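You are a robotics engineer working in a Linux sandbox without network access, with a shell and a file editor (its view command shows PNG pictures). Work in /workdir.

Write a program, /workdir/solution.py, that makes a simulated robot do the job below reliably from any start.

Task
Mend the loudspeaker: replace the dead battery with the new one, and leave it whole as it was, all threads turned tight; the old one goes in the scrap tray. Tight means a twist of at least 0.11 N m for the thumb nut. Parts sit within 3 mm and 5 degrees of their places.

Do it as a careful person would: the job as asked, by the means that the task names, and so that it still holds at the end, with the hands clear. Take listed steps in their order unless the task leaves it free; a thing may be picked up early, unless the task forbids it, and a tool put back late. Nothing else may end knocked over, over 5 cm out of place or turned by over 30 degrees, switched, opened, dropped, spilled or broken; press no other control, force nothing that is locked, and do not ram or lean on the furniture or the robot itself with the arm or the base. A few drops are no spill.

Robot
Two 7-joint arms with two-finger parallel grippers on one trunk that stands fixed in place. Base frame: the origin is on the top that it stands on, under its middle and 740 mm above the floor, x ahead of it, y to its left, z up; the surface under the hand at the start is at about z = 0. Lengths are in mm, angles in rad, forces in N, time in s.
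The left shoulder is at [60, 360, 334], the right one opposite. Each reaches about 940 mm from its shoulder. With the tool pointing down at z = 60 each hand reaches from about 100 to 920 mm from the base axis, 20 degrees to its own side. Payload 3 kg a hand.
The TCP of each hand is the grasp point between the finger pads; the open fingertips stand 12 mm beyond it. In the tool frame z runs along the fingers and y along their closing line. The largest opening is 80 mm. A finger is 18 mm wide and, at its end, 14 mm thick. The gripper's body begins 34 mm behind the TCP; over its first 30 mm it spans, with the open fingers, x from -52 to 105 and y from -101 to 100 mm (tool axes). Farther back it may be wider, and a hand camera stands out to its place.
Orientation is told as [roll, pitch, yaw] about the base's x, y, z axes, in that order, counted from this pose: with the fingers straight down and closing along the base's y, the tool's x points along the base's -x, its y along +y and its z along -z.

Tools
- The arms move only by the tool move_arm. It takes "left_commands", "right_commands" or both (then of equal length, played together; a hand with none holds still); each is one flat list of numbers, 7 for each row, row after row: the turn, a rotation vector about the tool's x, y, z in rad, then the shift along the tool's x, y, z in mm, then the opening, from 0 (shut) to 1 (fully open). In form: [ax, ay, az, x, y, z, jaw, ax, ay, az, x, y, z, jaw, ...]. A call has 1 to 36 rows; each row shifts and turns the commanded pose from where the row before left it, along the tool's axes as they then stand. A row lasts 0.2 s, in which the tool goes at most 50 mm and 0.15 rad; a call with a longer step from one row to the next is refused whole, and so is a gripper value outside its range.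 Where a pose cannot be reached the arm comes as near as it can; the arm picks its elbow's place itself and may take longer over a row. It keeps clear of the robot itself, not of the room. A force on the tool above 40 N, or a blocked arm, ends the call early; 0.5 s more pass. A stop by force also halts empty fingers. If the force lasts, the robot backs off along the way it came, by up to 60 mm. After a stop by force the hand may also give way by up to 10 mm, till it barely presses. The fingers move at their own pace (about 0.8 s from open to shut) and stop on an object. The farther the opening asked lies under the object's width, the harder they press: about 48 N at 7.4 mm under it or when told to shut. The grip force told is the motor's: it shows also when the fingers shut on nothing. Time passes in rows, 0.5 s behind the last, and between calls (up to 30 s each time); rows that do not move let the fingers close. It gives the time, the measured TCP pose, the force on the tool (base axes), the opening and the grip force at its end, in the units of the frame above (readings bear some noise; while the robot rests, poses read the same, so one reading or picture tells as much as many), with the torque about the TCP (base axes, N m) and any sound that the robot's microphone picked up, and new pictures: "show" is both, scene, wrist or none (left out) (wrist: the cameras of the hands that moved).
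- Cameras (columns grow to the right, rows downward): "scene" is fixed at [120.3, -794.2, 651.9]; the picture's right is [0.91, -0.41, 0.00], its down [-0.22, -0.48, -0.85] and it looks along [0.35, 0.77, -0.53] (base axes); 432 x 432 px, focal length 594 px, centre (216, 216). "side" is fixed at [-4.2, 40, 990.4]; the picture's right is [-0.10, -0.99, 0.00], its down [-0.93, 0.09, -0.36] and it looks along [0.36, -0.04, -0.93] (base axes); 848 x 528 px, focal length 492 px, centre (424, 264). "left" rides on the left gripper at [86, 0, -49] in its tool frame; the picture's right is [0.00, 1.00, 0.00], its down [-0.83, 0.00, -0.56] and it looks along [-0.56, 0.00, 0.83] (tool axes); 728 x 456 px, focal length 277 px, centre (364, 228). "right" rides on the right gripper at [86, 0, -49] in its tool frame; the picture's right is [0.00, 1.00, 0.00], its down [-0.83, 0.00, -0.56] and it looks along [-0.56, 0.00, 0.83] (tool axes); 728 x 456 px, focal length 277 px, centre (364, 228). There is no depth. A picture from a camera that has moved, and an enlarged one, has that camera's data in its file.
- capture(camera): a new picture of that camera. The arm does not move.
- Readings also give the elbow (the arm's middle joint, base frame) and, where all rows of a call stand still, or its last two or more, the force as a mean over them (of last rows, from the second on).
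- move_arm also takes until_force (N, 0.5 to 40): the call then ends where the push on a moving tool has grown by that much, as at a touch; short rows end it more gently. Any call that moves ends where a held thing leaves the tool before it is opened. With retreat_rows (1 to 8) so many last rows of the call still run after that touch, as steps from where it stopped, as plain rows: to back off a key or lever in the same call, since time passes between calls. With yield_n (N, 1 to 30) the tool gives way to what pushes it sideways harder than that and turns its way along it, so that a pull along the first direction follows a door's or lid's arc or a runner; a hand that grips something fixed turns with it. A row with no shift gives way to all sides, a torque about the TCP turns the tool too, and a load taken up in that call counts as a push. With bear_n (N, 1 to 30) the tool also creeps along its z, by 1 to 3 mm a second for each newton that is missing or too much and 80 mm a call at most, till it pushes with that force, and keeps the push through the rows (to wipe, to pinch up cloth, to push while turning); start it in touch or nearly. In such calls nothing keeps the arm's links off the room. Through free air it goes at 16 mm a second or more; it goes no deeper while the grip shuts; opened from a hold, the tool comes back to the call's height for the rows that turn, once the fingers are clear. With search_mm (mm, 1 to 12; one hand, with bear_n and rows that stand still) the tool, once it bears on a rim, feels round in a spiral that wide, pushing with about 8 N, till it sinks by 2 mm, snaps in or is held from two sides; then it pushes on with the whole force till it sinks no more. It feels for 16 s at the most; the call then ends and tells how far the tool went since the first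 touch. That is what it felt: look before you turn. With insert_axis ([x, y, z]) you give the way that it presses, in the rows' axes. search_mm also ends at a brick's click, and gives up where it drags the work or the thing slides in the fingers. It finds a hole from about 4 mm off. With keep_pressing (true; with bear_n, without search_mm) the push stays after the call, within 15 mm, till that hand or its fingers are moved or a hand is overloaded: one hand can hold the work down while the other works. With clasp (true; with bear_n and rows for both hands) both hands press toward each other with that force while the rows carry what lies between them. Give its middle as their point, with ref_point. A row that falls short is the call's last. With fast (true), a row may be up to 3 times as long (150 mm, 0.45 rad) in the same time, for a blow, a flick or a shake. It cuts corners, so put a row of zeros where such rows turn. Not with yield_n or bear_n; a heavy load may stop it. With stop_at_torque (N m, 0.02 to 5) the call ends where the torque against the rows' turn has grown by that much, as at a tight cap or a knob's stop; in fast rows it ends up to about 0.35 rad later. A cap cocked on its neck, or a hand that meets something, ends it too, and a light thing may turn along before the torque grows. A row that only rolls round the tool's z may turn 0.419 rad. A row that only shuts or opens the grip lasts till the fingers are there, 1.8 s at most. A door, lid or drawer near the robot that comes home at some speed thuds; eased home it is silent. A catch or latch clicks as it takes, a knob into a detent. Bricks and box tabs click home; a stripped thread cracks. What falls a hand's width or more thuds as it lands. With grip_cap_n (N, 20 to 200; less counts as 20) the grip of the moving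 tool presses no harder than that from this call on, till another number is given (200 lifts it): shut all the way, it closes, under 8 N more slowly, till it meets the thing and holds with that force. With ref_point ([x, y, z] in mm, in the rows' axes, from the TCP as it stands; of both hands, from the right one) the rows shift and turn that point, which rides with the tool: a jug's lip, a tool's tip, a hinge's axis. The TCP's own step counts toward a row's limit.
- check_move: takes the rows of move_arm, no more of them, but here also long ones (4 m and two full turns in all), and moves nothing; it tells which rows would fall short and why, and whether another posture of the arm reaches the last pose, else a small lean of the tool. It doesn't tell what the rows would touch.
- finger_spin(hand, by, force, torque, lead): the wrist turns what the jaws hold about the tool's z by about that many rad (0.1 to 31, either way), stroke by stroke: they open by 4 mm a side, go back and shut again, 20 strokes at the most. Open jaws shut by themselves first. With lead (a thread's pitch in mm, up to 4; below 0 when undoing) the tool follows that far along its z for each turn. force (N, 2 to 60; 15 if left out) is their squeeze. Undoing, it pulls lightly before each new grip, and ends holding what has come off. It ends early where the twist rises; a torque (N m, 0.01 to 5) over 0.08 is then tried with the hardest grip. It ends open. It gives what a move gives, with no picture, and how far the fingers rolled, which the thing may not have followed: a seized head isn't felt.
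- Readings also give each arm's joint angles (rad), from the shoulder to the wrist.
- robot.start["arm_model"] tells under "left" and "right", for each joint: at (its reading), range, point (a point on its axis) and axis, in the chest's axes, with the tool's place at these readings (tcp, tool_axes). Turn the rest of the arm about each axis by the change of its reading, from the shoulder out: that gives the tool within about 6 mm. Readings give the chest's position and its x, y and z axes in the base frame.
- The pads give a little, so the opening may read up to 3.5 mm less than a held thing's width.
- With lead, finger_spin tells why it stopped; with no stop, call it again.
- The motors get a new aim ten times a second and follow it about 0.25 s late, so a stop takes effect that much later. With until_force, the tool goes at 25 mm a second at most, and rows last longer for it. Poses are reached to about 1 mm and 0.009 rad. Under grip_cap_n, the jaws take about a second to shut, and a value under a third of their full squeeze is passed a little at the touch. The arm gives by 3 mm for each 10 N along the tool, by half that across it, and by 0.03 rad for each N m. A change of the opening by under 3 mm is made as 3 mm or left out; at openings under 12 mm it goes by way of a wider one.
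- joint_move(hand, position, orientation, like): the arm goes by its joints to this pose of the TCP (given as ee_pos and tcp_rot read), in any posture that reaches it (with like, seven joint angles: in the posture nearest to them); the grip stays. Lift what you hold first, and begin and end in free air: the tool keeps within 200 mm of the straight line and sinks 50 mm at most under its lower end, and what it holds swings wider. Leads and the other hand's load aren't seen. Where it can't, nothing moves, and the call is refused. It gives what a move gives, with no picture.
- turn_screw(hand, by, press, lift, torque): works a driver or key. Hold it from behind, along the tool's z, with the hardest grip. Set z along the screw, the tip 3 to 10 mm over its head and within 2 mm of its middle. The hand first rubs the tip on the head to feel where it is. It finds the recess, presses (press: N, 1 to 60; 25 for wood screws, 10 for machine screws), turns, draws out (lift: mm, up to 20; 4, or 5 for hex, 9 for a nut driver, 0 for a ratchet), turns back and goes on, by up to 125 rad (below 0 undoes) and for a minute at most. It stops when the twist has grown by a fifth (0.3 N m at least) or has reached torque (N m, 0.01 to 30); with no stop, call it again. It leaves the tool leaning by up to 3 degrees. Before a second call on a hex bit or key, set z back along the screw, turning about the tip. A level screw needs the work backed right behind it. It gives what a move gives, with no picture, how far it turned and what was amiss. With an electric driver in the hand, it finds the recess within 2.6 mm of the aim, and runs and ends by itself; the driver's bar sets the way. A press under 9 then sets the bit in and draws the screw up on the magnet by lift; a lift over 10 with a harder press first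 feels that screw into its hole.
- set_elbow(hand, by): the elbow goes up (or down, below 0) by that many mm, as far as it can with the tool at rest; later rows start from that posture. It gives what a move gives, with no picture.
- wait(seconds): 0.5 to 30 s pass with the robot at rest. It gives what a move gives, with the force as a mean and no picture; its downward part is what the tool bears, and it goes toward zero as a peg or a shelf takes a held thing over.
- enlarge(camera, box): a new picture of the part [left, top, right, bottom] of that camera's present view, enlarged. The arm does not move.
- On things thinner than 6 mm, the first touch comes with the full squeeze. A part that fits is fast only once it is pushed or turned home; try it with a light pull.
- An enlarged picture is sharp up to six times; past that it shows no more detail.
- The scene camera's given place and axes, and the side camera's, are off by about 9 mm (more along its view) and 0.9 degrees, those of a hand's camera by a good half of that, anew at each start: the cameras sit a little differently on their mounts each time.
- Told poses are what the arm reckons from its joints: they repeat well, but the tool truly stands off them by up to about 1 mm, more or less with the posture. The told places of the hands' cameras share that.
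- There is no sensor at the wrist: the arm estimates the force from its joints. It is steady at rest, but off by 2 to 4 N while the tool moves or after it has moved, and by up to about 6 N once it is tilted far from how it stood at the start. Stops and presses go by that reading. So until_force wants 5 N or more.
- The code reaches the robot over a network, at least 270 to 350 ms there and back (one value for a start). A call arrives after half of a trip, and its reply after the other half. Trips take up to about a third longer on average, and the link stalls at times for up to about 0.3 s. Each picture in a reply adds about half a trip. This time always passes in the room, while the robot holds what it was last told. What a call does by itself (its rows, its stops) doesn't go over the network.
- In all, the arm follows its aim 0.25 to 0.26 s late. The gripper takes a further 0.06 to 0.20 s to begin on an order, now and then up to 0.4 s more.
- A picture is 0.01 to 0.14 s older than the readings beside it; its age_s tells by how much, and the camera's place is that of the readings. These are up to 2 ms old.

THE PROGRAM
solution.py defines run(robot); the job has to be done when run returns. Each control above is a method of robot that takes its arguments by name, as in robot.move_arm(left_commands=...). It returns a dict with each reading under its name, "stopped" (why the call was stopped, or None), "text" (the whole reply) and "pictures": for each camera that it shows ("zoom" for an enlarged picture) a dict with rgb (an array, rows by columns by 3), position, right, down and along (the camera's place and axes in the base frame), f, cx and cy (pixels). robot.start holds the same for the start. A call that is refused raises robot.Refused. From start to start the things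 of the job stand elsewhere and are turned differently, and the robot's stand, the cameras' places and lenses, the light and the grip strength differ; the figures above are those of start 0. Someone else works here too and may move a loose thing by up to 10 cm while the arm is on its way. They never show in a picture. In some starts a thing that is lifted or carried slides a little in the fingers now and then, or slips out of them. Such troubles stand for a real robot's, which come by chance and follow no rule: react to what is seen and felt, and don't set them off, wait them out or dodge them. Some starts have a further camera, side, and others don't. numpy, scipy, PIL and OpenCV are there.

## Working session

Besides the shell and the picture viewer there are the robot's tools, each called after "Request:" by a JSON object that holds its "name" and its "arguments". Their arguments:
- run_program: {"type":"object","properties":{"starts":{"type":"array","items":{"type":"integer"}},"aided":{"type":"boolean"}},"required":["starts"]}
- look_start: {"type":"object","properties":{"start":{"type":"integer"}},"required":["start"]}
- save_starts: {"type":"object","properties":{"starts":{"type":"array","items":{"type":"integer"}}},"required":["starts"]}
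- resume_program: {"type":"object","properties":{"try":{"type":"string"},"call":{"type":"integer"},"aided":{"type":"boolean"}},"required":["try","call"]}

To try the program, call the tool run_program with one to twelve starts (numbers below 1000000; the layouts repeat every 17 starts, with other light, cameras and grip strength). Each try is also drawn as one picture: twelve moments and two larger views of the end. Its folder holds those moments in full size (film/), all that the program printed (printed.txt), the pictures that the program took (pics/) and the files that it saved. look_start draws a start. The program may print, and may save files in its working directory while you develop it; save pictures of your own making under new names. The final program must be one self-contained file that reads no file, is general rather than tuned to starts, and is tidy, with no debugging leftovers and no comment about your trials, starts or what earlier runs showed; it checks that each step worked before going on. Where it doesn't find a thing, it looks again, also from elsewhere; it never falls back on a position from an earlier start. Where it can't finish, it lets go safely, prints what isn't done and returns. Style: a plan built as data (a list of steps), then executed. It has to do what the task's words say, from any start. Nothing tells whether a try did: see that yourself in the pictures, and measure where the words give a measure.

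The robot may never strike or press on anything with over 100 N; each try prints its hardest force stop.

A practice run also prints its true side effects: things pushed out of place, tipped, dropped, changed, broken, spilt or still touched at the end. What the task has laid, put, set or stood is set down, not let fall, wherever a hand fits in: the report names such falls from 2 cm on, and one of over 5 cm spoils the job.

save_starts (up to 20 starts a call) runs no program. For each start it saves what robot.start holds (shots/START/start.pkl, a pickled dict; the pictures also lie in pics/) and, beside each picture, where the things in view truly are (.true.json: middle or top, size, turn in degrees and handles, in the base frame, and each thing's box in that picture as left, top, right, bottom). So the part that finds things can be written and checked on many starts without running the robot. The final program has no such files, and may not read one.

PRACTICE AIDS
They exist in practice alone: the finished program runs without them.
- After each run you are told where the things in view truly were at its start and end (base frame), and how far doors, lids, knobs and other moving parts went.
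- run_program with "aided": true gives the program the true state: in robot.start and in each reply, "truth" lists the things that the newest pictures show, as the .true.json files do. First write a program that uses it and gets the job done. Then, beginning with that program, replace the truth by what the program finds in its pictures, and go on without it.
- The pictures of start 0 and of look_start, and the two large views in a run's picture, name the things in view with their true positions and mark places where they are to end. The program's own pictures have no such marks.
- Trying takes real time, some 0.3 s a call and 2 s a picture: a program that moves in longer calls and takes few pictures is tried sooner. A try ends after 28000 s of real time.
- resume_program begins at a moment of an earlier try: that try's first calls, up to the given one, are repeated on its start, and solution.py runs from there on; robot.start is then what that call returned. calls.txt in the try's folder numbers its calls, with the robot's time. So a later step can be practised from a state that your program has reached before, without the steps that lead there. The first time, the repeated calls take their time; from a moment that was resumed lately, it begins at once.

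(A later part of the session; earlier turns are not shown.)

```bash
cd /workdir; cat src/f_hand.py
```

```text
# ---------------------------------------------------------------- looking, taking and setting down

LOOK_HEIGHT, FINGER_ROOM, BENCH_MIDDLE = 60.0, 10.0, (330.0, 0.0)
SHELL_LOOKOUTS = [hand_pose(-43, 0, 100, math.pi, .6), hand_pose(-30, 0, 100, math.pi, .45)]  # camera above the middle
PARKED, PARKED_POSTURE = hand_pose(140, 310, 790, -.55), [.55, -.7, 0, 1.3, 0, 2.5, 0]  # the left hand, out of the way
LEVEL_HAND = frame([[-1, 0, 0], [0, 0, -1], [0, -1, 0]], (320, -60, 300))  # the left hand, pointing to the right
LEVEL_POSTURE = [.7, -.5, 0, 2.6, 2.1, 1, -1]


class Bench:
    """Where everything is, as far as the hand camera has shown it."""

    def __init__(self):
        self.ground = np.full(GROUND.shape[:2], TALLEST, np.float32)
        self.speaker = flat()
        self.stack = [SHELL, DEAD_CELL, BOARD, PLATE, *NUTS, COVER]
        self.loose, self.faces = {}, {}

    def place_of(self, part):
        return self.speaker @ part.seat if part in self.stack else self.loose.get(part)

    def forget(self, part):
        self.loose.pop(part, None)
        self.stack = [other for other in self.stack if other is not part]

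    def things(self, without=None):
        """The pose and size of each thing that is not on the map of the ground."""
        return ([(self.speaker, size) for size in JIG_SIZES]
                + [(self.speaker @ flat(x), (8, 8, STUD_TOP)) for x in (-STUD_X, STUD_X)]
                + [(self.place_of(part), part.size) for part in [*self.stack, *self.loose] if part is not without])

    def room(self, without=None, on_ground=True):
        heights = self.ground * on_ground
        for pose, size in self.things(without):
            stamp(heights, pose, size)
        return Room(heights)

    def orient(self, views, part, pose, likely):
        """Of the poses with the same outline, the one in which its top looks as at first, or else the likely one."""
        def score(option):
            looks = resemblance(views, part, option, self.faces[part]) if part in self.faces else 0
            return looks + .05 * (option[:3, 0] @ likely[:3, 0] + option[:3, 2] @ likely[:3, 2])

        return max(part.look_alikes(pose), key=score)

    def note(self, part, pose):
        """Notes a pose that was measured in space; a nut may have fallen on its stud."""
        clear = self.room(part, on_ground=False).fits([levelled(pose, 0)], underside(part), 0)[0]
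        if part in NUTS and apart(pose, self.speaker @ part.seat) < 3 and tilt_of(pose) < .3:
            self.stack.append(part)
        else:
            self.loose[part] = levelled(pose, 0) if clear and tilt_of(pose) < .1 and pose[2, 3] < 3 else pose

    def spot(self, view, part):
        """Looks for a loose part in a picture and notes its place. Gives whether it was seen."""
        last = self.loose.get(part)
        others = self.room(part, on_ground=last is not None)
        poses = [pose for pose in search(view, part) if others.fits([pose], np.zeros((1, 3)), 5)[0]]
        if not poses:
            return False
        pose = poses[0] if last is None else min(poses, key=lambda pose: apart(pose, last))
        turned = last is not None and pose[:3, 0] @ last[:3, 0] < 0
        self.loose[part] = pose @ flat(yaw=math.pi * turned)
        return True


class Hand:
    """The right hand with its camera, and the left one as its helper.

    held is the part in the right hand, hold that part's pose in the tool frame.
    astray is a part that may lie anyhow, with the pose in which it was last.
    barred are the poses in which the hand has failed to get at a part."""

    def __init__(self, robot):
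        self.arm, self.helper, self.bench = Arm(robot, "right"), Arm(robot, "left"), Bench()
        self.eye = Eye(robot.start["pictures"]["right"], self.arm.tool)
        self.held = self.held_width = self.astray = None
        self.hold = self.bias = flat()
        self.barred = []

    def lose(self, part, pose, why):
        """Forgets a part's place. Gives the setback to raise."""
        self.bench.forget(part)
        self.held, self.astray = None, (part, pose)
        return Setback(f"the {part.name} {why}")

    def feel(self, poses, openings=None, **options):
        """Moves, and gives whether a touch or a twist ended the move."""
        reason = self.arm.follow(poses, openings, **options)
        if self.held and self.arm.width < self.held_width - 4:
            raise self.lose(self.held, self.arm.tool @ self.hold, "slipped out of the fingers")
        return bool(reason)

    def move(self, poses, openings=None, **options):
        if self.feel(poses, openings, **options):
            raise Setback("the arm was stopped: " + self.arm.reply["stopped"])

    def look(self, poses=(), openings=None):
        """Moves through the poses and takes a picture."""
        self.move([*poses, poses[-1] if poses else self.arm.aim], openings, show="wrist")
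        return View(self.arm.reply["pictures"]["right"], self.arm.tool, self.eye)

    def slide_room(self):
        """The room to keep under the held part: as far as it can slide before it leaves the fingers, and some more."""
        return FINGERTIP - carry(self.hold, body_of(self.held.size))[:, 2].min() + 5

    def crossing(self, goal, opening):
        """The ends of the lowest clear way from above the hand to above the goal.

        It passes tall things closely where a wider berth would take a long climb."""
        arm, points = self.arm, gripper_points(opening)
        if self.held:
            load = np.vstack([body_of(self.held.size), underside(self.held)])
            points = np.vstack([points, carry(self.hold, load) + [0, 0, self.slide_room()]])
        known, ground = self.bench.room(on_ground=False), Room(self.bench.ground)
        climbs = np.arange(min(max(arm.aim[2, 3], goal[2, 3]), 130), 500, 6)
        options = [(height + fine, height, margin) for height in climbs for margin, fine in ((12, 0), (5, 100), (0, 200))]
        for _, height, margin in sorted(options):
            start, end = (raised(pose, max(height - pose[2, 3], 0)) for pose in (arm.aim, goal))
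            way = arm.line(start, end, 8)
            if known.fits(way, points, 12).all() and ground.fits(way, points, margin).all():
                break
        return start, end

    def look_from(self, goal, opening=None):
        """Goes up, across and down to the goal, and takes a picture there."""
        arm, pace = self.arm, 25 if self.held else 45
        opening = arm.opening if opening is None else opening
        start, end = self.crossing(goal, max(opening, arm.width))
        up, onward = arm.line(arm.aim, start, pace / 2), [start, *arm.line(start, end, pace), end, *arm.line(end, goal, pace)]
        view = self.look(up + onward, [arm.opening] * len(up) + [opening] * (len(onward) + 1))
        arm.settle()
        return view

    def look_down(self, x, y, yaw=QUARTER, z=320.0):
        """Takes a picture of the bench round (x, y) from above everything, or from as near as the arm reaches."""
        places = np.linspace((x, y), BENCH_MIDDLE, 20)
        poses = [flat(*place, 0, yaw) @ hand_pose(-.1 * z, 0, z, 0, .3) for place in places]
        return self.look_from(max(poses, key=lambda pose: self.arm.reaches(pose, 15)), None if self.held else FULLY_OPEN)

    def survey(self):
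        """Looks over the bench for loose things that have been moved."""
        x, y = self.bench.speaker[:2, 3]
        try:
            view = self.look_down(x + 20, y - 60, z=360)
        finally:
            self.arm.untwist()
        for part, pose in list(self.bench.loose.items()):
            if lies_flat(pose):
                self.bench.spot(view, part)

    def find(self, part):
        """Looks for a part from one place after another, first round where it was last."""
        last = self.bench.loose.get(part, self.bench.speaker)
        x, y = np.clip(last[:2, 3], (300, -150), (480, 300))
        for dx, dy, yaw in [(0, 0, QUARTER), (0, 0, 0), (0, 0, math.pi), (80, -150, QUARTER), (0, 150, QUARTER)]:
            if lies_flat(last) and self.bench.spot(self.look_down(x + dx, y + dy, yaw), part):
                return
        if part is TRAY:
            raise Setback(f"the {part.name} is nowhere to be seen")
        self.locate(part, last)

    def look_round(self, part):
        """Three pictures of a loose part, from close by and from different sides."""
        arm, centre = self.arm, (self.bench.loose[part] @ part.middle)[:3, 3]
        options = [flat(*centre, yaw) @ nudge([0, 0, 0, 0, pitch, 0]) @ hand_pose(0, 0, height, 0)
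                   for height in (90, 170) for pitch in (0, .5) for yaw in np.arange(12) * math.pi / 6]
        costs = (self.bench.room().cost(options, gripper_points(FULLY_OPEN), {0: 1000, 12: 300})
                 + [2000 * (not arm.reaches(pose, 10)) + math.dist(pose[:3, 3], centre) / 2 + 30 * (1 + pose[2, 2])
                    + 10 * abs(arm.yaw(pose) - QUARTER) for pose in options])
        views = []
        for _ in range(3):
            views.append(self.look_from(options[np.argmin(costs)], FULLY_OPEN))
            costs += [max(130 - apart(pose @ self.eye.mount, views[-1].camera), 0) for pose in options]
        return views

    def locate(self, part, last):
        """Measures the pose of a part that may lie anyhow: from high above first, then from close by."""
        bench = self.bench
        bench.forget(part)
        self.astray, room = (part, last), bench.room(TRAY)
        twins = [bench.place_of(nut) for nut in NUTS if part in NUTS and bench.place_of(nut) is not None]

        def doubt(pose):
            middle = pose @ part.middle
            impossible = not -4 < middle[2, 3] < 90 or any(apart(middle, twin) < 14 for twin in twins)
            buried = not room.fits([raised(middle, 10)], np.zeros((1, 3)), -5)[0]
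            return impossible + .35 * buried + min(apart(pose, last) / 1500, .15)

        x, y = np.clip(last[:2, 3], (300, -100), (450, 250))
        for yaw, spread in ((QUARTER, 1), (math.pi, 2), (0, 2)):
            views = [self.look_down(x + dx, y + dy * spread, yaw) for dx, dy in ((0, 0), (-30, 90), (50, -90))]
            for rough in triangulate(views, part, doubt, .3)[:2]:
                bench.loose[part] = rough
                close = self.look_round(part)
                bench.forget(part)
                for pose in triangulate(close, part, lambda pose: doubt(pose) + (apart(pose, rough) > 40), .42):
                    bench.note(part, bench.orient(close, part, pose, last))
                    self.astray = None
                    return
        raise Setback(f"the {part.name} is nowhere to be seen")

    def choose_grip(self, part, to_fit, favourite):
        """The grip on a loose part that leaves the most room; one that suits the speaker if it is to be fitted."""
        room, place, costs = self.bench.room(part), self.bench.loose[part], []
        grips = [grip for grip in part.grips if grip.side == side_of(place)]
        for number, grip in enumerate(grips):
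            pose, points = place @ grip.pose, gripper_points(grip.width + FINGER_ROOM)
            body = carry(grip.pose, points[points[:, 2] < 0])
            in_part = np.abs(body - [0, 0, part.size[2] / 2]) < np.array(part.size) / 2 + 2
            possible = (self.arm.reaches(pose) and carry(pose, points)[:, 2].min() > 0
                        and not in_part.all(axis=1).any())
            costs.append(room.cost([pose], points, {-20: 10, -10: 10, -5: 10, 0: 10, 2.5: 4, 5: 2, 10: .5})[0]
                         + 100 * (not possible) + 15 * sum(size_of(inverse(bad) @ pose) < 5 for bad in self.barred)
                         + 3 * (to_fit and not grip.suits) + 5 * (1 + pose[2, 2]) + .01 * number - (grip is favourite))
        return grips[np.argmin(costs)]

    def inspect(self, part, to_fit=False):
        """Finds a loose part and measures its place from close by. Gives the grip to take it with."""
        bench, grip = self.bench, None
        if part not in bench.loose:
            self.find(part)
        for _ in range(6):
            expected, grip = bench.loose[part], self.choose_grip(part, to_fit, grip)
            try:
                view = self.look_from(raised(expected @ grip.pose, LOOK_HEIGHT), FULLY_OPEN)
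            except Setback:
                self.barred.append(expected @ grip.pose)
                raise
            pose, agreement = refine([view], part, expected, reaches=FAR)
            if agreement < (.55 if lies_flat(pose) else .4):
                self.find(part)
                continue
            if part is NEW_CELL and part not in bench.faces:
                bench.faces[part] = max([face_of(view, part, option) for option in part.look_alikes(pose)[:2]], key=label_side)
            bench.loose[part] = bench.orient([view], part, pose, pose)
            if size_of(inverse(expected) @ bench.loose[part]) < 12 and self.choose_grip(part, to_fit, grip) is grip:
                return grip
        raise Setback(f"the {part.name}'s place could not be measured")

    def inspect_speaker(self, part):
        """Measures the pose of a part that sits in the speaker, and by those without play the speaker's own."""
        bench = self.bench
        expected = bench.place_of(part)
        poses = SHELL_LOOKOUTS if part is SHELL else [raised(part.grips[0].pose, LOOK_HEIGHT)]
        view = self.look_from(max([expected @ pose for pose in poses], key=lambda pose: self.arm.reaches(pose, 20)), FULLY_OPEN)
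        found, agreement = refine([view], part, expected)
        if agreement < .45 or apart(found, expected) > 3.5 or abs(yaw_of(inverse(expected) @ found)) > math.radians(5):
            raise Setback(f"the {part.name} does not sit in its place")
        if part in (BOARD, PLATE, COVER):
            bench.faces.setdefault(part, face_of(view, part, found))
        if part in (SHELL, PLATE, COVER):
            bench.speaker = levelled(found @ inverse(part.seat), 0)
        return found

    def grasp(self, part, pose, grip):
        """Comes down from the looking height and shuts the fingers on a part."""
        arm, goal = self.arm, pose @ grip.pose
        above, near = raised(goal, LOOK_HEIGHT), goal @ flat(25 * goal[2, 0], 0, 25 * goal[2, 2])
        path = [arm.aim, *arm.line(arm.aim, above), *arm.line(above, near, 5), *arm.line(near, goal, 5)]
        if self.feel(path, grip.width + FINGER_ROOM, until_force=12):
            if math.dist(arm.tool[:3, 3], goal[:3, 3]) > 3:
                self.barred.append(goal)
                raise Setback(f"the fingers met something on their way to the {part.name}")
            self.move([raised(arm.tool, .5)])
        view = self.look([arm.aim], 0)
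        if abs(arm.width + .8 - grip.width) > 3:
            self.move([arm.aim], grip.width + FINGER_ROOM)
            raise Setback(f"the fingers missed the {part.name}")
        seen, agreement = refine([view], part, pose)
        self.take_up(view, part, seen if agreement > .3 else pose)

    def take_up(self, view, part, pose):
        """Notes how a part lies in the fingers, and by how much a picture alone would misjudge that."""
        self.held, self.hold, self.held_width = part, inverse(view.tool) @ pose, self.arm.width
        self.bias = inverse(refine([view], part, pose, SLIDE_SPREAD, axes=view.tool)[0]) @ pose
        self.bench.forget(part)

    def check_hold(self, view):
        """Measures how the part lies in the fingers now."""
        expected = view.tool @ self.hold @ inverse(self.bias)
        pose, agreement = refine([view], self.held, expected, SLIDE_SPREAD, VERY_FAR, view.tool)
        if agreement < .3:
            pose, agreement = refine([view], self.held, expected, TWIST_SPREAD, VERY_FAR, view.tool)
        if agreement > max(refine([view], self.held, expected, [1e-4] * 6, (3,))[1] + .15, .4):
            self.hold = inverse(view.tool) @ pose @ self.bias

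    def lower(self, target, clearance):
        """Brings the held part down on the target till it touches. Gives how far above the target it stopped."""
        arm, clearance = self.arm, max(clearance, self.slide_room())
        self.check_hold(self.look_from(raised(target, clearance) @ inverse(self.hold)))
        goal = target @ inverse(self.hold)
        above, near, below = (raised(goal, height) for height in (clearance, 5, -5))
        self.feel([*arm.line(arm.aim, above), above, *arm.line(above, near, 4), *arm.line(near, below, 1.5)], until_force=8)
        gap = clearance + 2
        while 1.5 < self.height_above(target) < gap - 1:
            gap = self.height_above(target)
            self.feel(arm.line(arm.aim, below, 2), until_force=11)
        if self.height_above(target) > 1.5:
            self.check_hold(self.look())
        return self.height_above(target)

    def height_above(self, target):
        return (self.arm.tool @ self.hold)[2, 3] - target[2, 3]

    def let_go(self):
        """Takes the push off the part and opens the fingers. Gives the pose in which it was left."""
        arm = self.arm
        pose, self.held = arm.tool @ self.hold, None
        relaxed = raised(arm.aim, max(arm.tool[2, 3] - arm.aim[2, 3], 0))
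        self.move([relaxed, relaxed], [arm.opening, min(arm.width + FINGER_ROOM, FULLY_OPEN)])
        return pose

    def resting(self):
        """The pose in which to set the held part down: as it hangs, but a nut that is not upright is tipped."""
        hanging = FINGERS_DOWN @ self.hold
        if self.held in NUTS and hanging[2, 2] < .7:
            return self.held.on_table(hand_pose(0, 0, 0, 0, NUT_TIPPING) @ self.hold)
        return self.held.rest(side_of(hanging))

    def free_places(self):
        """Places on the table for the held part where it can also be taken up again, the best first."""
        arm, part, room = self.arm, self.held, self.bench.room()
        holds, yaw = [self.resting() @ inverse(self.hold), part.grips[0].pose], yaw_of(self.bench.speaker)
        turns = (0, -1, 1, 2)
        places = [flat(x, y, 0, yaw + turn * QUARTER) for x in range(190, 500, 15) for y in range(-250, 480, 15) for turn in turns]
        places = np.array([place for place in places if all(arm.reaches(place @ hold, 30) for hold in holds)])
        hands = [carry(hold, gripper_points(arm.width + FINGER_ROOM)) for hold in holds]
        costs = (room.cost(places, underside(part), {-5: 20000, 7.5: 5000, 15: 500, 25: 250, 35: 100})
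                 + room.cost(places, hands[0], {-20: 10000, -10: 10000, 2.5: 5000, 10: 400, 20: 80})
                 + room.cost(places, hands[1], {-10: 1500, 2.5: 1500, 10: 200, 20: 40})
                 + [apart(place, self.bench.speaker) + 30 * abs(arm.yaw(place @ holds[0]) - arm.yaw(arm.aim))
                    + sum(150 * max(arm.twist(place @ hold) - 1.9, 0) for hold in holds) for place in places])
        return places[np.argsort(costs)]

    def place_in_tray(self):
        """The best place in the scrap tray for the held part; it may lean if the arm needs that."""
        arm, grip, tray = self.arm, self.resting() @ inverse(self.hold), self.bench.loose[TRAY]
        options = [(tray @ flat(x, y, TRAY_FLOOR + 25 * math.sin(abs(lean)), turn) @ nudge([0, 0, 0, 0, lean, 0]),
                    math.hypot(x, y) + 200 * abs(lean))
                   for x in (0, -18, 18) for y in (0, -9, 9) for lean in (0, -.3, .3, -.6, .6)
                   for turn in np.arange(12) * math.pi / 6]
        hands = [place @ grip for place, _ in options]
        costs = (self.bench.room(TRAY).cost(hands, gripper_points(arm.width + FINGER_ROOM), {0: 1000, 10: 100, 25: 20})
                 + [fine + 5000 * (not arm.reaches(hand, 10) or hand[2, 0] < -.35) + 5 * abs(arm.yaw(hand) - QUARTER)
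                    for hand, (_, fine) in zip(hands, options)])
        return options[np.argmin(costs)][0] @ self.resting()

    def touch_down(self):
        """Brings the held part down on a free place of the table. Gives its pose there."""
        places = self.free_places()
        for _ in range(3):
            target = places[0] @ self.resting()
            try:
                if self.lower(target, 55) < 5:
                    return target
            except Setback:
                if not self.held:
                    raise
            places = [place for place in places if apart(place, places[0]) > 130]
        raise Setback(f"no place was free for the {self.held.name}")

    def lay_aside(self):
        """Sets the held part down on the table."""
        part, target = self.held, self.touch_down()
        self.bench.loose[part] = target
        self.let_go()
        view = self.look(self.arm.line(self.arm.aim, raised(self.arm.aim, LOOK_HEIGHT)))
        if part in NUTS and not lies_flat(target):
            return self.locate(part, target)
        self.bench.loose[part], agreement = refine([view], part, target, reaches=FAR)
        if agreement < .5:
            raise self.lose(part, target, "does not lie where it was put")

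    def turn_over(self):
        """Hands the held part to the left hand, which rolls it upright, and takes it back."""
        arm, helper, part = self.arm, self.helper, self.held
        side, end = side_of(FINGERS_DOWN @ self.hold), -np.sign(self.hold[0, 0])
        angle = wrap(-end * side * QUARTER - .5) + .5
        level = LEVEL_HAND @ flat(yaw=np.sign(angle) * QUARTER)
        jaws = flat(*level[:3, 3], end * QUARTER)
        inset = inverse(part.middle @ flat(end * (part.size[0] / 2 - 8)))
        lying, upright = jaws @ rolled(side) @ inset, jaws @ inset
        grip = part.spare_grip(0, -part.size[0] / 4, -.3, math.pi * (end < 0))
        self.check_hold(self.look_from(flat(y=-60) @ lying @ inverse(self.hold)))
        helper.swing(raised(LEVEL_HAND, 200), LEVEL_POSTURE)
        try:
            helper.go(helper.roll(helper.aim, -np.sign(angle) * QUARTER) + helper.line(raised(level, 200), level))
            self.move(arm.line(arm.aim, lying @ inverse(self.hold), 5), until_force=12)
            helper.go([level], 0)
            if abs(helper.width - arm.width) > 4:
                raise Setback(f"the left hand missed the {part.name}")
            self.let_go()
            self.astray = (part, upright)
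            self.look_from(raised(upright @ grip.pose, LOOK_HEIGHT), FULLY_OPEN)
            helper.go(helper.roll(level, angle))
            self.grasp(part, refine([self.look()], part, upright, (4, 4, .01, .02, .02, .05))[0], grip)
            self.astray = None
        finally:
            back = flat(y=40) @ helper.aim
            helper.go([helper.aim, *helper.line(helper.aim, back, 20), *helper.line(back, raised(back, 200))], FULLY_OPEN)
            helper.swing(PARKED, PARKED_POSTURE)
        arm.untwist()

    def recover(self):
        """Finds the part that has gone astray and, unless it is scrap, brings it to lie upright on the table."""
        part, bench = self.astray[0], self.bench
        self.locate(*self.astray)
        if part in bench.loose and part is not DEAD_CELL:
            self.set_right(part)

    def set_right(self, part):
        """Takes a loose part as it lies and sets it down upright, in several stages if need be."""
        for _ in range(5):
            if lies_flat(self.bench.loose[part]):
                return
            grip = self.inspect(part, to_fit=side_of(self.bench.loose[part]) > 0)
            self.grasp(part, self.bench.loose[part], grip)
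            if grip.side and grip.suits and part not in NUTS:
                self.turn_over()
            self.lay_aside()
        raise Setback(f"the {part.name} could not be set upright")

    def fetch(self, part):
        """Takes a loose part in a grip that suits the speaker, by way of a better place if need be."""
        for _ in range(3):
            grip = self.inspect(part, to_fit=True)
            if not lies_flat(self.bench.loose[part]):
                self.set_right(part)
                continue
            self.grasp(part, self.bench.loose[part], grip)
            if grip.suits:
                return
            self.lay_aside()
        raise Setback(f"the {part.name} could not be gripped the right way")
```

```bash
cd /workdir; cat src/g_job.py src/z_debug.py; cat dev/x4.py dev/x6.py
```

```text
# ---------------------------------------------------------------- the steps

STROKE, NUT_OPENING = 4.6, 27.0
ATTEMPTS = 5


def fold_away(hand, _):
    """Lifts both hands clear of the bench and parks the left one."""
    for arm in (hand.helper, hand.arm):
        top = flat(-30, 0, max(380 - arm.aim[2, 3], 0)) @ arm.aim
        onward = arm.line(top, flat(120, 40, -60) @ PARKED) if arm is hand.helper else []
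        arm.go(arm.line(arm.aim, top) + onward, FULLY_OPEN)
    hand.helper.swing(PARKED, PARKED_POSTURE)


def find_speaker(hand):
    """Gives a picture that shows the closed speaker, and its cover's pose."""
    for x, y, yaw in [(300, -20, QUARTER), (300, 150, QUARTER), (330, 80, 0), (300, -200, QUARTER)]:
        view = hand.look_down(x, y, yaw, 380)
        hand.eye.learn_table(view)
        for cover in search(view, COVER, COVER.seat[2, 3]):
            return view, cover @ flat(yaw=math.pi * (wrap(yaw_of(cover)) > 0))
    raise Setback("the speaker is nowhere to be seen")


def map_bench(hand, _):
    """Finds the speaker, calibrates the camera on it, and maps what stands round it."""
    arm, bench = hand.arm, hand.bench
    overview, cover = find_speaker(hand)
    poses = [cover @ hand_pose(x, 0, 116, yaw) for x, yaw in ((0, math.pi), (0, -QUARTER), (0, QUARTER), (70, QUARTER))]
    close_views = [hand.look_from(poses[0])] + [hand.look(arm.line(arm.aim, pose)) for pose in poses[1:]]
    cover = hand.eye.calibrate(close_views + [overview], cover)
    if cover is None:
        raise Setback("the pictures of the speaker do not agree")
    bench.speaker = levelled(cover, 0)
    x, y = cover[:2, 3]
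    views = [hand.look_down(x, y - 40, 0, 380), hand.look_from(hand_pose(x + 200, y - 100, 380, math.pi)), overview]
    for part in (TRAY, NEW_CELL):
        any(bench.spot(view, part) for view in views)
    bench.ground = carve(views, bench.things())


def take_out(hand, part):
    """Grips a part that sits in the speaker."""
    hand.grasp(part, hand.inspect_speaker(part), part.grips[0])


def unclip(hand):
    """Pulls the cover off while its side pressure holds the shell against the jig's rim."""
    arm, sideways = hand.arm, hand.bench.speaker[:3, 1]
    start = arm.aim
    for lean in (8, 11, 14):
        leaning = flat(*lean * sideways) @ start
        hand.move(arm.line(arm.aim, leaning, 2))
        for lift in range(2, 12):
            hand.move([raised(leaning, lift)])
            if arm.heard("pop"):
                hand.move(arm.line(arm.aim, raised(start, lift)))
                return
            if arm.tool[2, 3] > start[2, 3] + 4:
                break
        hand.move(arm.line(arm.aim, start, 3))
    hand.let_go()
    hand.bench.stack.append(COVER)
    raise Setback("the cover did not come off")


def nut_grip(hand, nut, height, angle):
    """The hand's pose at the start of a stroke by that angle."""
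    stud = hand.bench.speaker @ nut.seat
    return hand_pose(*stud[:2, 3], height + nut.grips[0].pose[2, 3], hand.arm.middle_yaw(stud) - angle / 2)


def stroke(hand, nut, height, angle, pace=.41, **options):
    """Takes a new grip on a nut with its underside at that height and turns it by the angle (above 0: off).

    Gives how far it turned, and whether it met resistance."""
    arm, grip = hand.arm, nut_grip(hand, nut, height, angle)
    hand.move([*arm.roll(arm.aim, arm.yaw(grip) - arm.yaw(arm.aim)), grip], NUT_OPENING)
    arm.settle()
    rise = np.clip(height + angle * THREAD_LEAD, nut.seat[2, 3], NUT_ON_STUD) - height
    resisted = hand.feel(arm.roll(grip, angle, rise, pace), 0, **options)
    if abs(arm.width - 16.7) > 3:
        hand.move([arm.aim], NUT_OPENING)
        raise hand.lose(nut, hand.bench.place_of(nut), "is not on its stud")
    return abs(arm.yaw(arm.tool) - arm.yaw(grip)), resisted


def plate_height(view, bench, nut):
    plate = refine([view], PLATE, bench.place_of(PLATE), (2, 2, 3, .02, .04, .02))[0]
    return (plate @ flat(nut.seat[0, 3], 0, PLATE.size[2]))[2, 3]


def unscrew(hand, nut):
    """Turns a nut till it lifts off without the speaker."""
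    arm, bench = hand.arm, hand.bench
    hand.inspect_speaker(PLATE)
    stud, turned = bench.place_of(nut), 0.0
    grip = nut_grip(hand, nut, stud[2, 3], STROKE)
    hand.look_from(raised(grip, 30), NUT_OPENING)
    hand.move(arm.line(arm.aim, grip, 5), until_force=12)
    while turned < 2 * THREAD_TURN:
        turned += stroke(hand, nut, min(stud[2, 3] + turned * THREAD_LEAD, NUT_ON_STUD), STROKE)[0]
        if turned > THREAD_TURN + 2:
            before, after = hand.look(), hand.look([raised(arm.aim, 3.5)])
            if plate_height(after, bench, nut) - plate_height(before, bench, nut) < 1.5:
                resting = refine([before], nut, levelled(stud, NUT_ON_STUD))[0]
                return hand.take_up(after, nut, after.tool @ inverse(before.tool) @ resting)
            hand.move([raised(arm.aim, -3.5)])
    raise Setback(f"the {nut.name} did not come off")


def remove(hand, part):
    """Takes a part off the speaker and lays it on the table."""
    if part not in hand.bench.stack:
        hand.inspect(part)
        return
    if part in NUTS:
        unscrew(hand, part)
    else:
        take_out(hand, part)
    if part is COVER:
        unclip(hand)
    hand.lay_aside()


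def check_tray(bench, view):
    tray, agreement = refine([view], TRAY, bench.loose[TRAY], reaches=(30, 14, 8))
    if agreement < .4 or apart(tray, bench.loose[TRAY]) > 8:
        del bench.loose[TRAY]
        raise Setback("the scrap tray has been moved")


def in_tray(bench, part, pose):
    corners = carry(inverse(bench.loose[TRAY]) @ pose, body_of(part.size))
    return np.all(np.abs(corners[:, :2]) < np.array(TRAY.size[:2]) / 2 + 2) and corners[:, 2].min() < TRAY_FLOOR + 4


def scrap(hand, part):
    """Lays a part in the scrap tray."""
    arm, bench = hand.arm, hand.bench
    if TRAY not in bench.loose:
        hand.find(TRAY)
    if part in bench.stack:
        take_out(hand, part)
    elif in_tray(bench, part, bench.loose[part]):
        return bench.forget(part)
    else:
        grip = hand.inspect(part)
        hand.grasp(part, bench.loose[part], grip)
    target = hand.place_in_tray()
    check_tray(bench, hand.look_from(raised(target, 70) @ inverse(hand.hold)))
    if hand.lower(target, 30) > 6:
        raise Setback(f"the {part.name} did not reach the tray's floor")
    rest = hand.resting()
    left = levelled(hand.let_go(), TRAY_FLOOR) @ rest
    view = hand.look(arm.line(arm.aim, raised(arm.aim, 90)))
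    left, agreement = refine([view], part, left, reaches=(30, 14, 6))
    if agreement < .5 or not in_tray(bench, part, left):
        raise hand.lose(part, left, "does not lie in the tray")


def bring(hand, part):
    """Measures the speaker's place, then fetches the part that comes next."""
    hand.inspect_speaker(PLATE if PLATE in hand.bench.stack else SHELL)
    hand.fetch(part)


def insert(hand, part, target, snug=1.5, allowed=1.5):
    """Lowers the held part into the speaker, feeling round for the way in if it stands on an edge."""
    arm = hand.arm
    if hand.lower(target, max(part.entry - target[2, 3], 0) + hand.slide_room() + 2) > snug:
        hand.feel([arm.aim] * 2, bear_n=8, search_mm=4)
        hand.feel(arm.line(arm.aim, raised(arm.aim, -hand.height_above(target) - 4), 2), until_force=8)
    gap = hand.height_above(target)
    if not -2.5 < gap < allowed:
        if part in NUTS and gap < 0:  # upside down, a nut slides over the stud without taking its thread
            hand.hold = part.look_alikes(hand.hold)[2]
        hand.lay_aside()
        raise hand.lose(part, hand.bench.place_of(part), "did not go into its place")


def leave(hand, part):
    """Lets go of a part in the speaker and checks that it sits there."""
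    pose = hand.let_go()
    hand.bench.stack.append(part)
    try:
        hand.inspect_speaker(part)
    except Setback:
        raise hand.lose(part, pose, "does not sit in its place") from None


def fit(hand, part):
    """Lays a part in its place in the speaker."""
    bring(hand, part)
    insert(hand, part, hand.bench.speaker @ part.seat)
    leave(hand, part)


def tighten(hand, nut):
    """Runs a nut down its stud, then turns it slowly till it has resisted twice. Gives whether it did."""
    turned, resisted_before = 0.0, False
    for _ in range(20):
        height = max(NUT_ON_STUD - turned * THREAD_LEAD, nut.seat[2, 3])
        if turned < THREAD_TURN - 2.5:
            turned += stroke(hand, nut, height, -min(STROKE, THREAD_TURN - 1.5 - turned), stop_at_torque=.3)[0]
            continue
        angle, resisted = stroke(hand, nut, height, -2.6, pace=.075, stop_at_torque=.25)
        turned += angle
        if resisted and resisted_before and angle < .4:
            return True
        resisted_before = resisted
    return False


def screw_on(hand, nut):
    """Sets a nut on its stud and turns it tight."""
    arm, bench = hand.arm, hand.bench
    if nut in bench.stack:
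        unscrew(hand, nut)
        hand.lay_aside()
    bring(hand, nut)
    grip = nut_grip(hand, nut, NUT_ON_STUD, -STROKE)
    insert(hand, nut, flat(*grip[:2, 3], NUT_ON_STUD, yaw_of(grip @ hand.hold)), 1.2, 2.5)
    hand.let_go()
    bench.stack.append(nut)
    tight = tighten(hand, nut)
    hand.move([arm.aim, *arm.line(arm.aim, raised(arm.aim, 30), 15)], NUT_OPENING)
    if not tight:
        raise Setback(f"the {nut.name} does not get tight")


def push_home(hand):
    """Pushes straight down, harder step by step, till there is a snap. Gives whether it came."""
    arm = hand.arm
    for depth in (6, *[1.5] * 12):
        x, y, push = arm.reply["right_wrist_force"]
        if push > 34:
            break
        hand.feel([flat(.1 * x, .1 * y, -depth) @ arm.aim] * 2)
        if arm.heard("snap"):
            return True
    return False


def clip_on(hand, cover):
    """Sets the cover on the shell and pushes it home."""
    bring(hand, cover)
    insert(hand, cover, hand.bench.speaker @ cover.seat, 2.5, 2.5)
    if not (hand.arm.heard("snap") or push_home(hand)):
        raise Setback("the cover did not snap in")
    hand.let_go()
    hand.bench.stack.append(cover)


def stand_back(hand, _):
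    hand.inspect_speaker(COVER)
    hand.survey()


Step = namedtuple("Step", "aim action part")
PLAN = [
    Step("lift the hands clear", fold_away, None),
    Step("find the speaker and map the bench", map_bench, None),
    Step("take off the cover", remove, COVER),
    *[Step(f"unscrew the {nut.name}", remove, nut) for nut in NUTS],
    Step("take out the driver plate", remove, PLATE),
    Step("take out the board", remove, BOARD),
    Step("put the dead battery in the scrap tray", scrap, DEAD_CELL),
    Step("put in the new battery", fit, NEW_CELL),
    Step("put back the board", fit, BOARD),
    Step("put back the driver plate", fit, PLATE),
    *[Step(f"screw the {nut.name} tight", screw_on, nut) for nut in NUTS],
    Step("clip the cover on", clip_on, COVER),
    Step("check the speaker and stand back", stand_back, None),
]


def carry_out(step, hand, refused):
    """Tries a step till it has worked, each time with an empty hand. Gives whether it did."""
    for _ in range(ATTEMPTS):
        try:
            if hand.held:
                hand.lay_aside()
            if step.part:
                hand.survey()
            if hand.astray:
                hand.recover()
            step.action(hand, step.part)
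            return True
        except (Setback, refused) as trouble:
            print(f"While trying to {step.aim}: {trouble}.")
    return False


def withdraw(hand, refused):
    """Sets down what the hand holds, opens it and lifts it clear, as far as each of these can be done."""
    arm = hand.arm
    for action in (lambda: hand.held and hand.lay_aside(),
                   lambda: hand.held and hand.feel(arm.line(arm.aim, raised(arm.aim, -arm.aim[2, 3])), until_force=8),
                   hand.let_go, lambda: arm.go(arm.line(arm.aim, raised(arm.aim, max(300 - arm.aim[2, 3], 0))))):
        with contextlib.suppress(Setback, refused):
            action()


def run(robot):
    hand = Hand(robot)
    for number, step in enumerate(PLAN):
        if not carry_out(step, hand, robot.Refused):
            withdraw(hand, robot.Refused)
            print("Not done: " + "; ".join(rest.aim for rest in PLAN[number:]) + ".")
            return
    print("The loudspeaker is mended.")


# ================================================================ development only
import sys, pickle, time, traceback
_run = run
_LOG = dict(views=[], fits=[], moves=[])
def _p(pose): return "(%.1f %.1f %.1f | %.1f t%.1f)" % (*pose[:3, 3], math.degrees(yaw_of(pose)), math.degrees(tilt_of(pose)))
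def _caller(n=2):
    return ">".join(f.name for f in traceback.extract_stack()[:-n] if f.name not in ("run", "_w", "<module>", "<listcomp>", "move", "feel", "follow", "carry_out", "main") and f.filename == _caller.__code__.co_filename)
def _hook(owner, name, after):
    old = getattr(owner, name) if owner else globals()[name]
    def _w(*a, **k):
        r = old(*a, **k); after(r, *a, **k); return r
    setattr(owner, name, _w) if owner else globals().__setitem__(name, _w)
_N = [0]
def _read(r, arm, reply):
    if reply is arm.robot.start: return
    _N[0] += 1; s = arm.side
    ex = [l.replace("the force on the tool changed by as much as was asked; the commanded pose now lies on the row's line, as far along as the tool got", "TOUCH").replace("the torque grew by the amount asked; the commanded pose is now the measured one", "TWIST").replace(" (right hand)", "")[:250] for l in reply["text"].split("\n") if not l.startswith(("left_", "right_", "left j", "right j", "time_s", "chest", "head ", "stops so", "picture"))]
    d = (arm.tool - arm.aim)[:3, 3]
    _LOG["moves"].append((_N[0], _caller(), arm.aim, arm.tool, reply[s + "_joint angles"], reply["stopped"]))
    print("#%d t%.0f %s %s d%s F%s Tz%.2f w%.1f q%.1f" % (_N[0], reply["time_s"], _caller(), _p(arm.tool @ FINGERS_DOWN), d.round(1).tolist(), reply[s + "_wrist_force"], reply[s + "_ft_torque"][2], arm.width, reply[s + "_joint angles"][2]), *ex)
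    if reply.get("truth"): _LOG["truth"] = reply["truth"]
def _view(r, view, picture, tool, eye):
    view.n = len(_LOG["views"])
    _LOG["views"].append(dict(call=_N[0], tag=_caller(), jpg=cv2.imencode(".png", picture["rgb"])[1], cam={k: picture[k] for k in picture if k != "rgb"}, tool=tool, truth=_LOG.pop("truth", None)))
    _LOG["eye"] = eye
def _refine(r, views, part, pose, *a, **k):
    c = _caller().replace(">refine_held", "")
    if "search" in c or "triangulate" in c: return
    _LOG["fits"].append(dict(view=views[0].n, part=part.name, prior=pose, pose=r[0], agreement=r[1], tag=c))
    t = ""
    for o in _LOG["views"][views[0].n]["truth"] or []:
        if "centre" in o and o["name"].split()[-1] == part.name.split()[-1] and np.linalg.norm(np.array(o["centre"][:2]) - r[0][:2, 3]) < 25: t += " TRUE %s %s %s z%s" % (o["centre"][:2], o["yaw"], o.get("tilt"), o["foot_top_z"][0])
    print("     fit v%d %s %s -> %s a%.2f%s" % (views[0].n, part.name, _p(pose), _p(r[0]), r[1], t))
_refine0 = refine
_hook(Arm, "read", _read); _hook(View, "__init__", _view); _hook(None, "refine", _refine)
_hook(Bench, "spot", lambda r, b, v, p: print("     spot v%d %s %s" % (v.n, p.name, _p(b.loose[p]) if r else "NOT SEEN")))
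_hook(Hand, "lower", lambda r, h, *a: print("     gap %.1f" % r))
_hook(Hand, "choose_grip", lambda r, h, p, *a: print("     grip", [g is r for g in p.grips].index(True), r.side, r.suits))
def _truth(view, part):
    return [(o["centre"], o["yaw"], o.get("tilt"), o["foot_top_z"]) for o in _LOG["views"][view.n]["truth"] or [] if "centre" in o and o["name"].split()[-1] == part.name.split()[-1] and (part.name[:4] not in ("dead", "new ") or o["name"] == part.name)]
_hook(None, "triangulate", lambda r, v, p, *a: print("     tri v%d %s %s TRUE %s" % (v[0].n, p.name, [_p(q @ p.middle) + " a%.2f" % _refine0(v, p, q, [1e-4] * 6, (4,))[1] for q in r[:3]], _truth(v[0], p))))
_hook(Bench, "note", lambda r, b, p, q: print("     note", p.name, _p(b.place_of(p))))
_carry = carry_out
def carry_out(step, hand, refused):
    print("==", step.aim); _LOG["hand"] = hand
    return _carry(step, hand, refused)
def run(robot):
    real = sys.stdout; sys.stdout = open("out.txt", "w", buffering=1); t0 = time.process_time()
    try:
        _run(robot)
    except Exception:
        print("CRASH", traceback.format_exc())
    h = _LOG.pop("hand"); e = _LOG.pop("eye", None)
    pickle.dump(dict(_LOG, mount=h.eye.mount, table=h.eye.table_colour, ground=h.bench.ground.astype(np.int16)), open("log.pkl", "wb"))
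    sys.stdout.flush(); sys.stdout = real
    L = open("out.txt").read().splitlines()
    print("\n".join([l[:160] for l in L if l.startswith(("While", "Not done", "The loud", "CRASH"))][:12]), "cpu %.0f" % (time.process_time() - t0))
# self-made drops, for practising the recovery
import random
_lf = Hand.look_from
_R = {}
def _drop_from(hand, goal, opening=None):
    c = _caller()
    if hand.held and c.endswith("lower") and _R["left"] and hand.held.name.split()[-1] in _R["which"] and _R["rng"].random() < _R["p"]:
        _R["left"] -= 1
        arm = hand.arm; old = hand.look
        def look(poses=(), openings=None):
            hand.look = old
            top = max(p[2, 3] for p in poses); ks = [k for k, p in enumerate(poses) if p[2, 3] > top - 1]; k = _R["rng"].choice(ks)
            print("While DROPPING", hand.held.name, _p(poses[k] @ hand.hold))
            o = [0] * (k + 1) + [min(arm.width + 8, 80)] * 3 + [0] * 20
            poses = list(poses[:k + 4]); poses += [poses[-1]] * 7
            return old(poses, o[:len(poses) + 1])
        hand.look = look
    return _lf(hand, goal, opening)
Hand.look_from = _drop_from
_run0 = _run
def _run(robot):
    _R.update(rng=random.Random(int(robot.start["pictures"]["right"]["rgb"].sum())), left=3, p=.3, which=("nut", "cover", "plate", "board", "battery"))
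    _run0(robot)
def _fake_flip(hand, part):
    print("While FAKE FLIP", part.name)
    b = hand.bench
    if part in NUTS:
        b.loose[part] = part.look_alikes(b.loose[part])[2]
        hand.set_right(part)
        return
    face = b.faces.pop(part, None)
    b.loose[part] = levelled(b.loose[part], 0) @ part.rest(2)
    pose = b.loose[part]
    grip = hand.choose_grip(part, True, None)
    hand.look_from(raised(pose @ grip.pose, 60), 80)
    hand.grasp(part, raised(pose, -7.4 * (part is BOARD) + 1.5), grip)
    hand.turn_over()
    t = hand.touch_down() if 0 else None
    pl = hand.free_places()[0] @ hand.resting()
    hand.lower(pl, 55); hand.let_go()
    b.faces[part] = face
    hand.lose(part, pl, "")
_S = lambda a, p: Step(a.__name__ + " " + p.name, a, p)
_run0 = _run
def _run(robot):
    global PLAN
    PLAN = PLAN[:4] + [_S(_fake_flip, NUTS[0]), PLAN[-4], PLAN[4], _S(_fake_flip, NUTS[1]), PLAN[-3]]
    _run0(robot)
```

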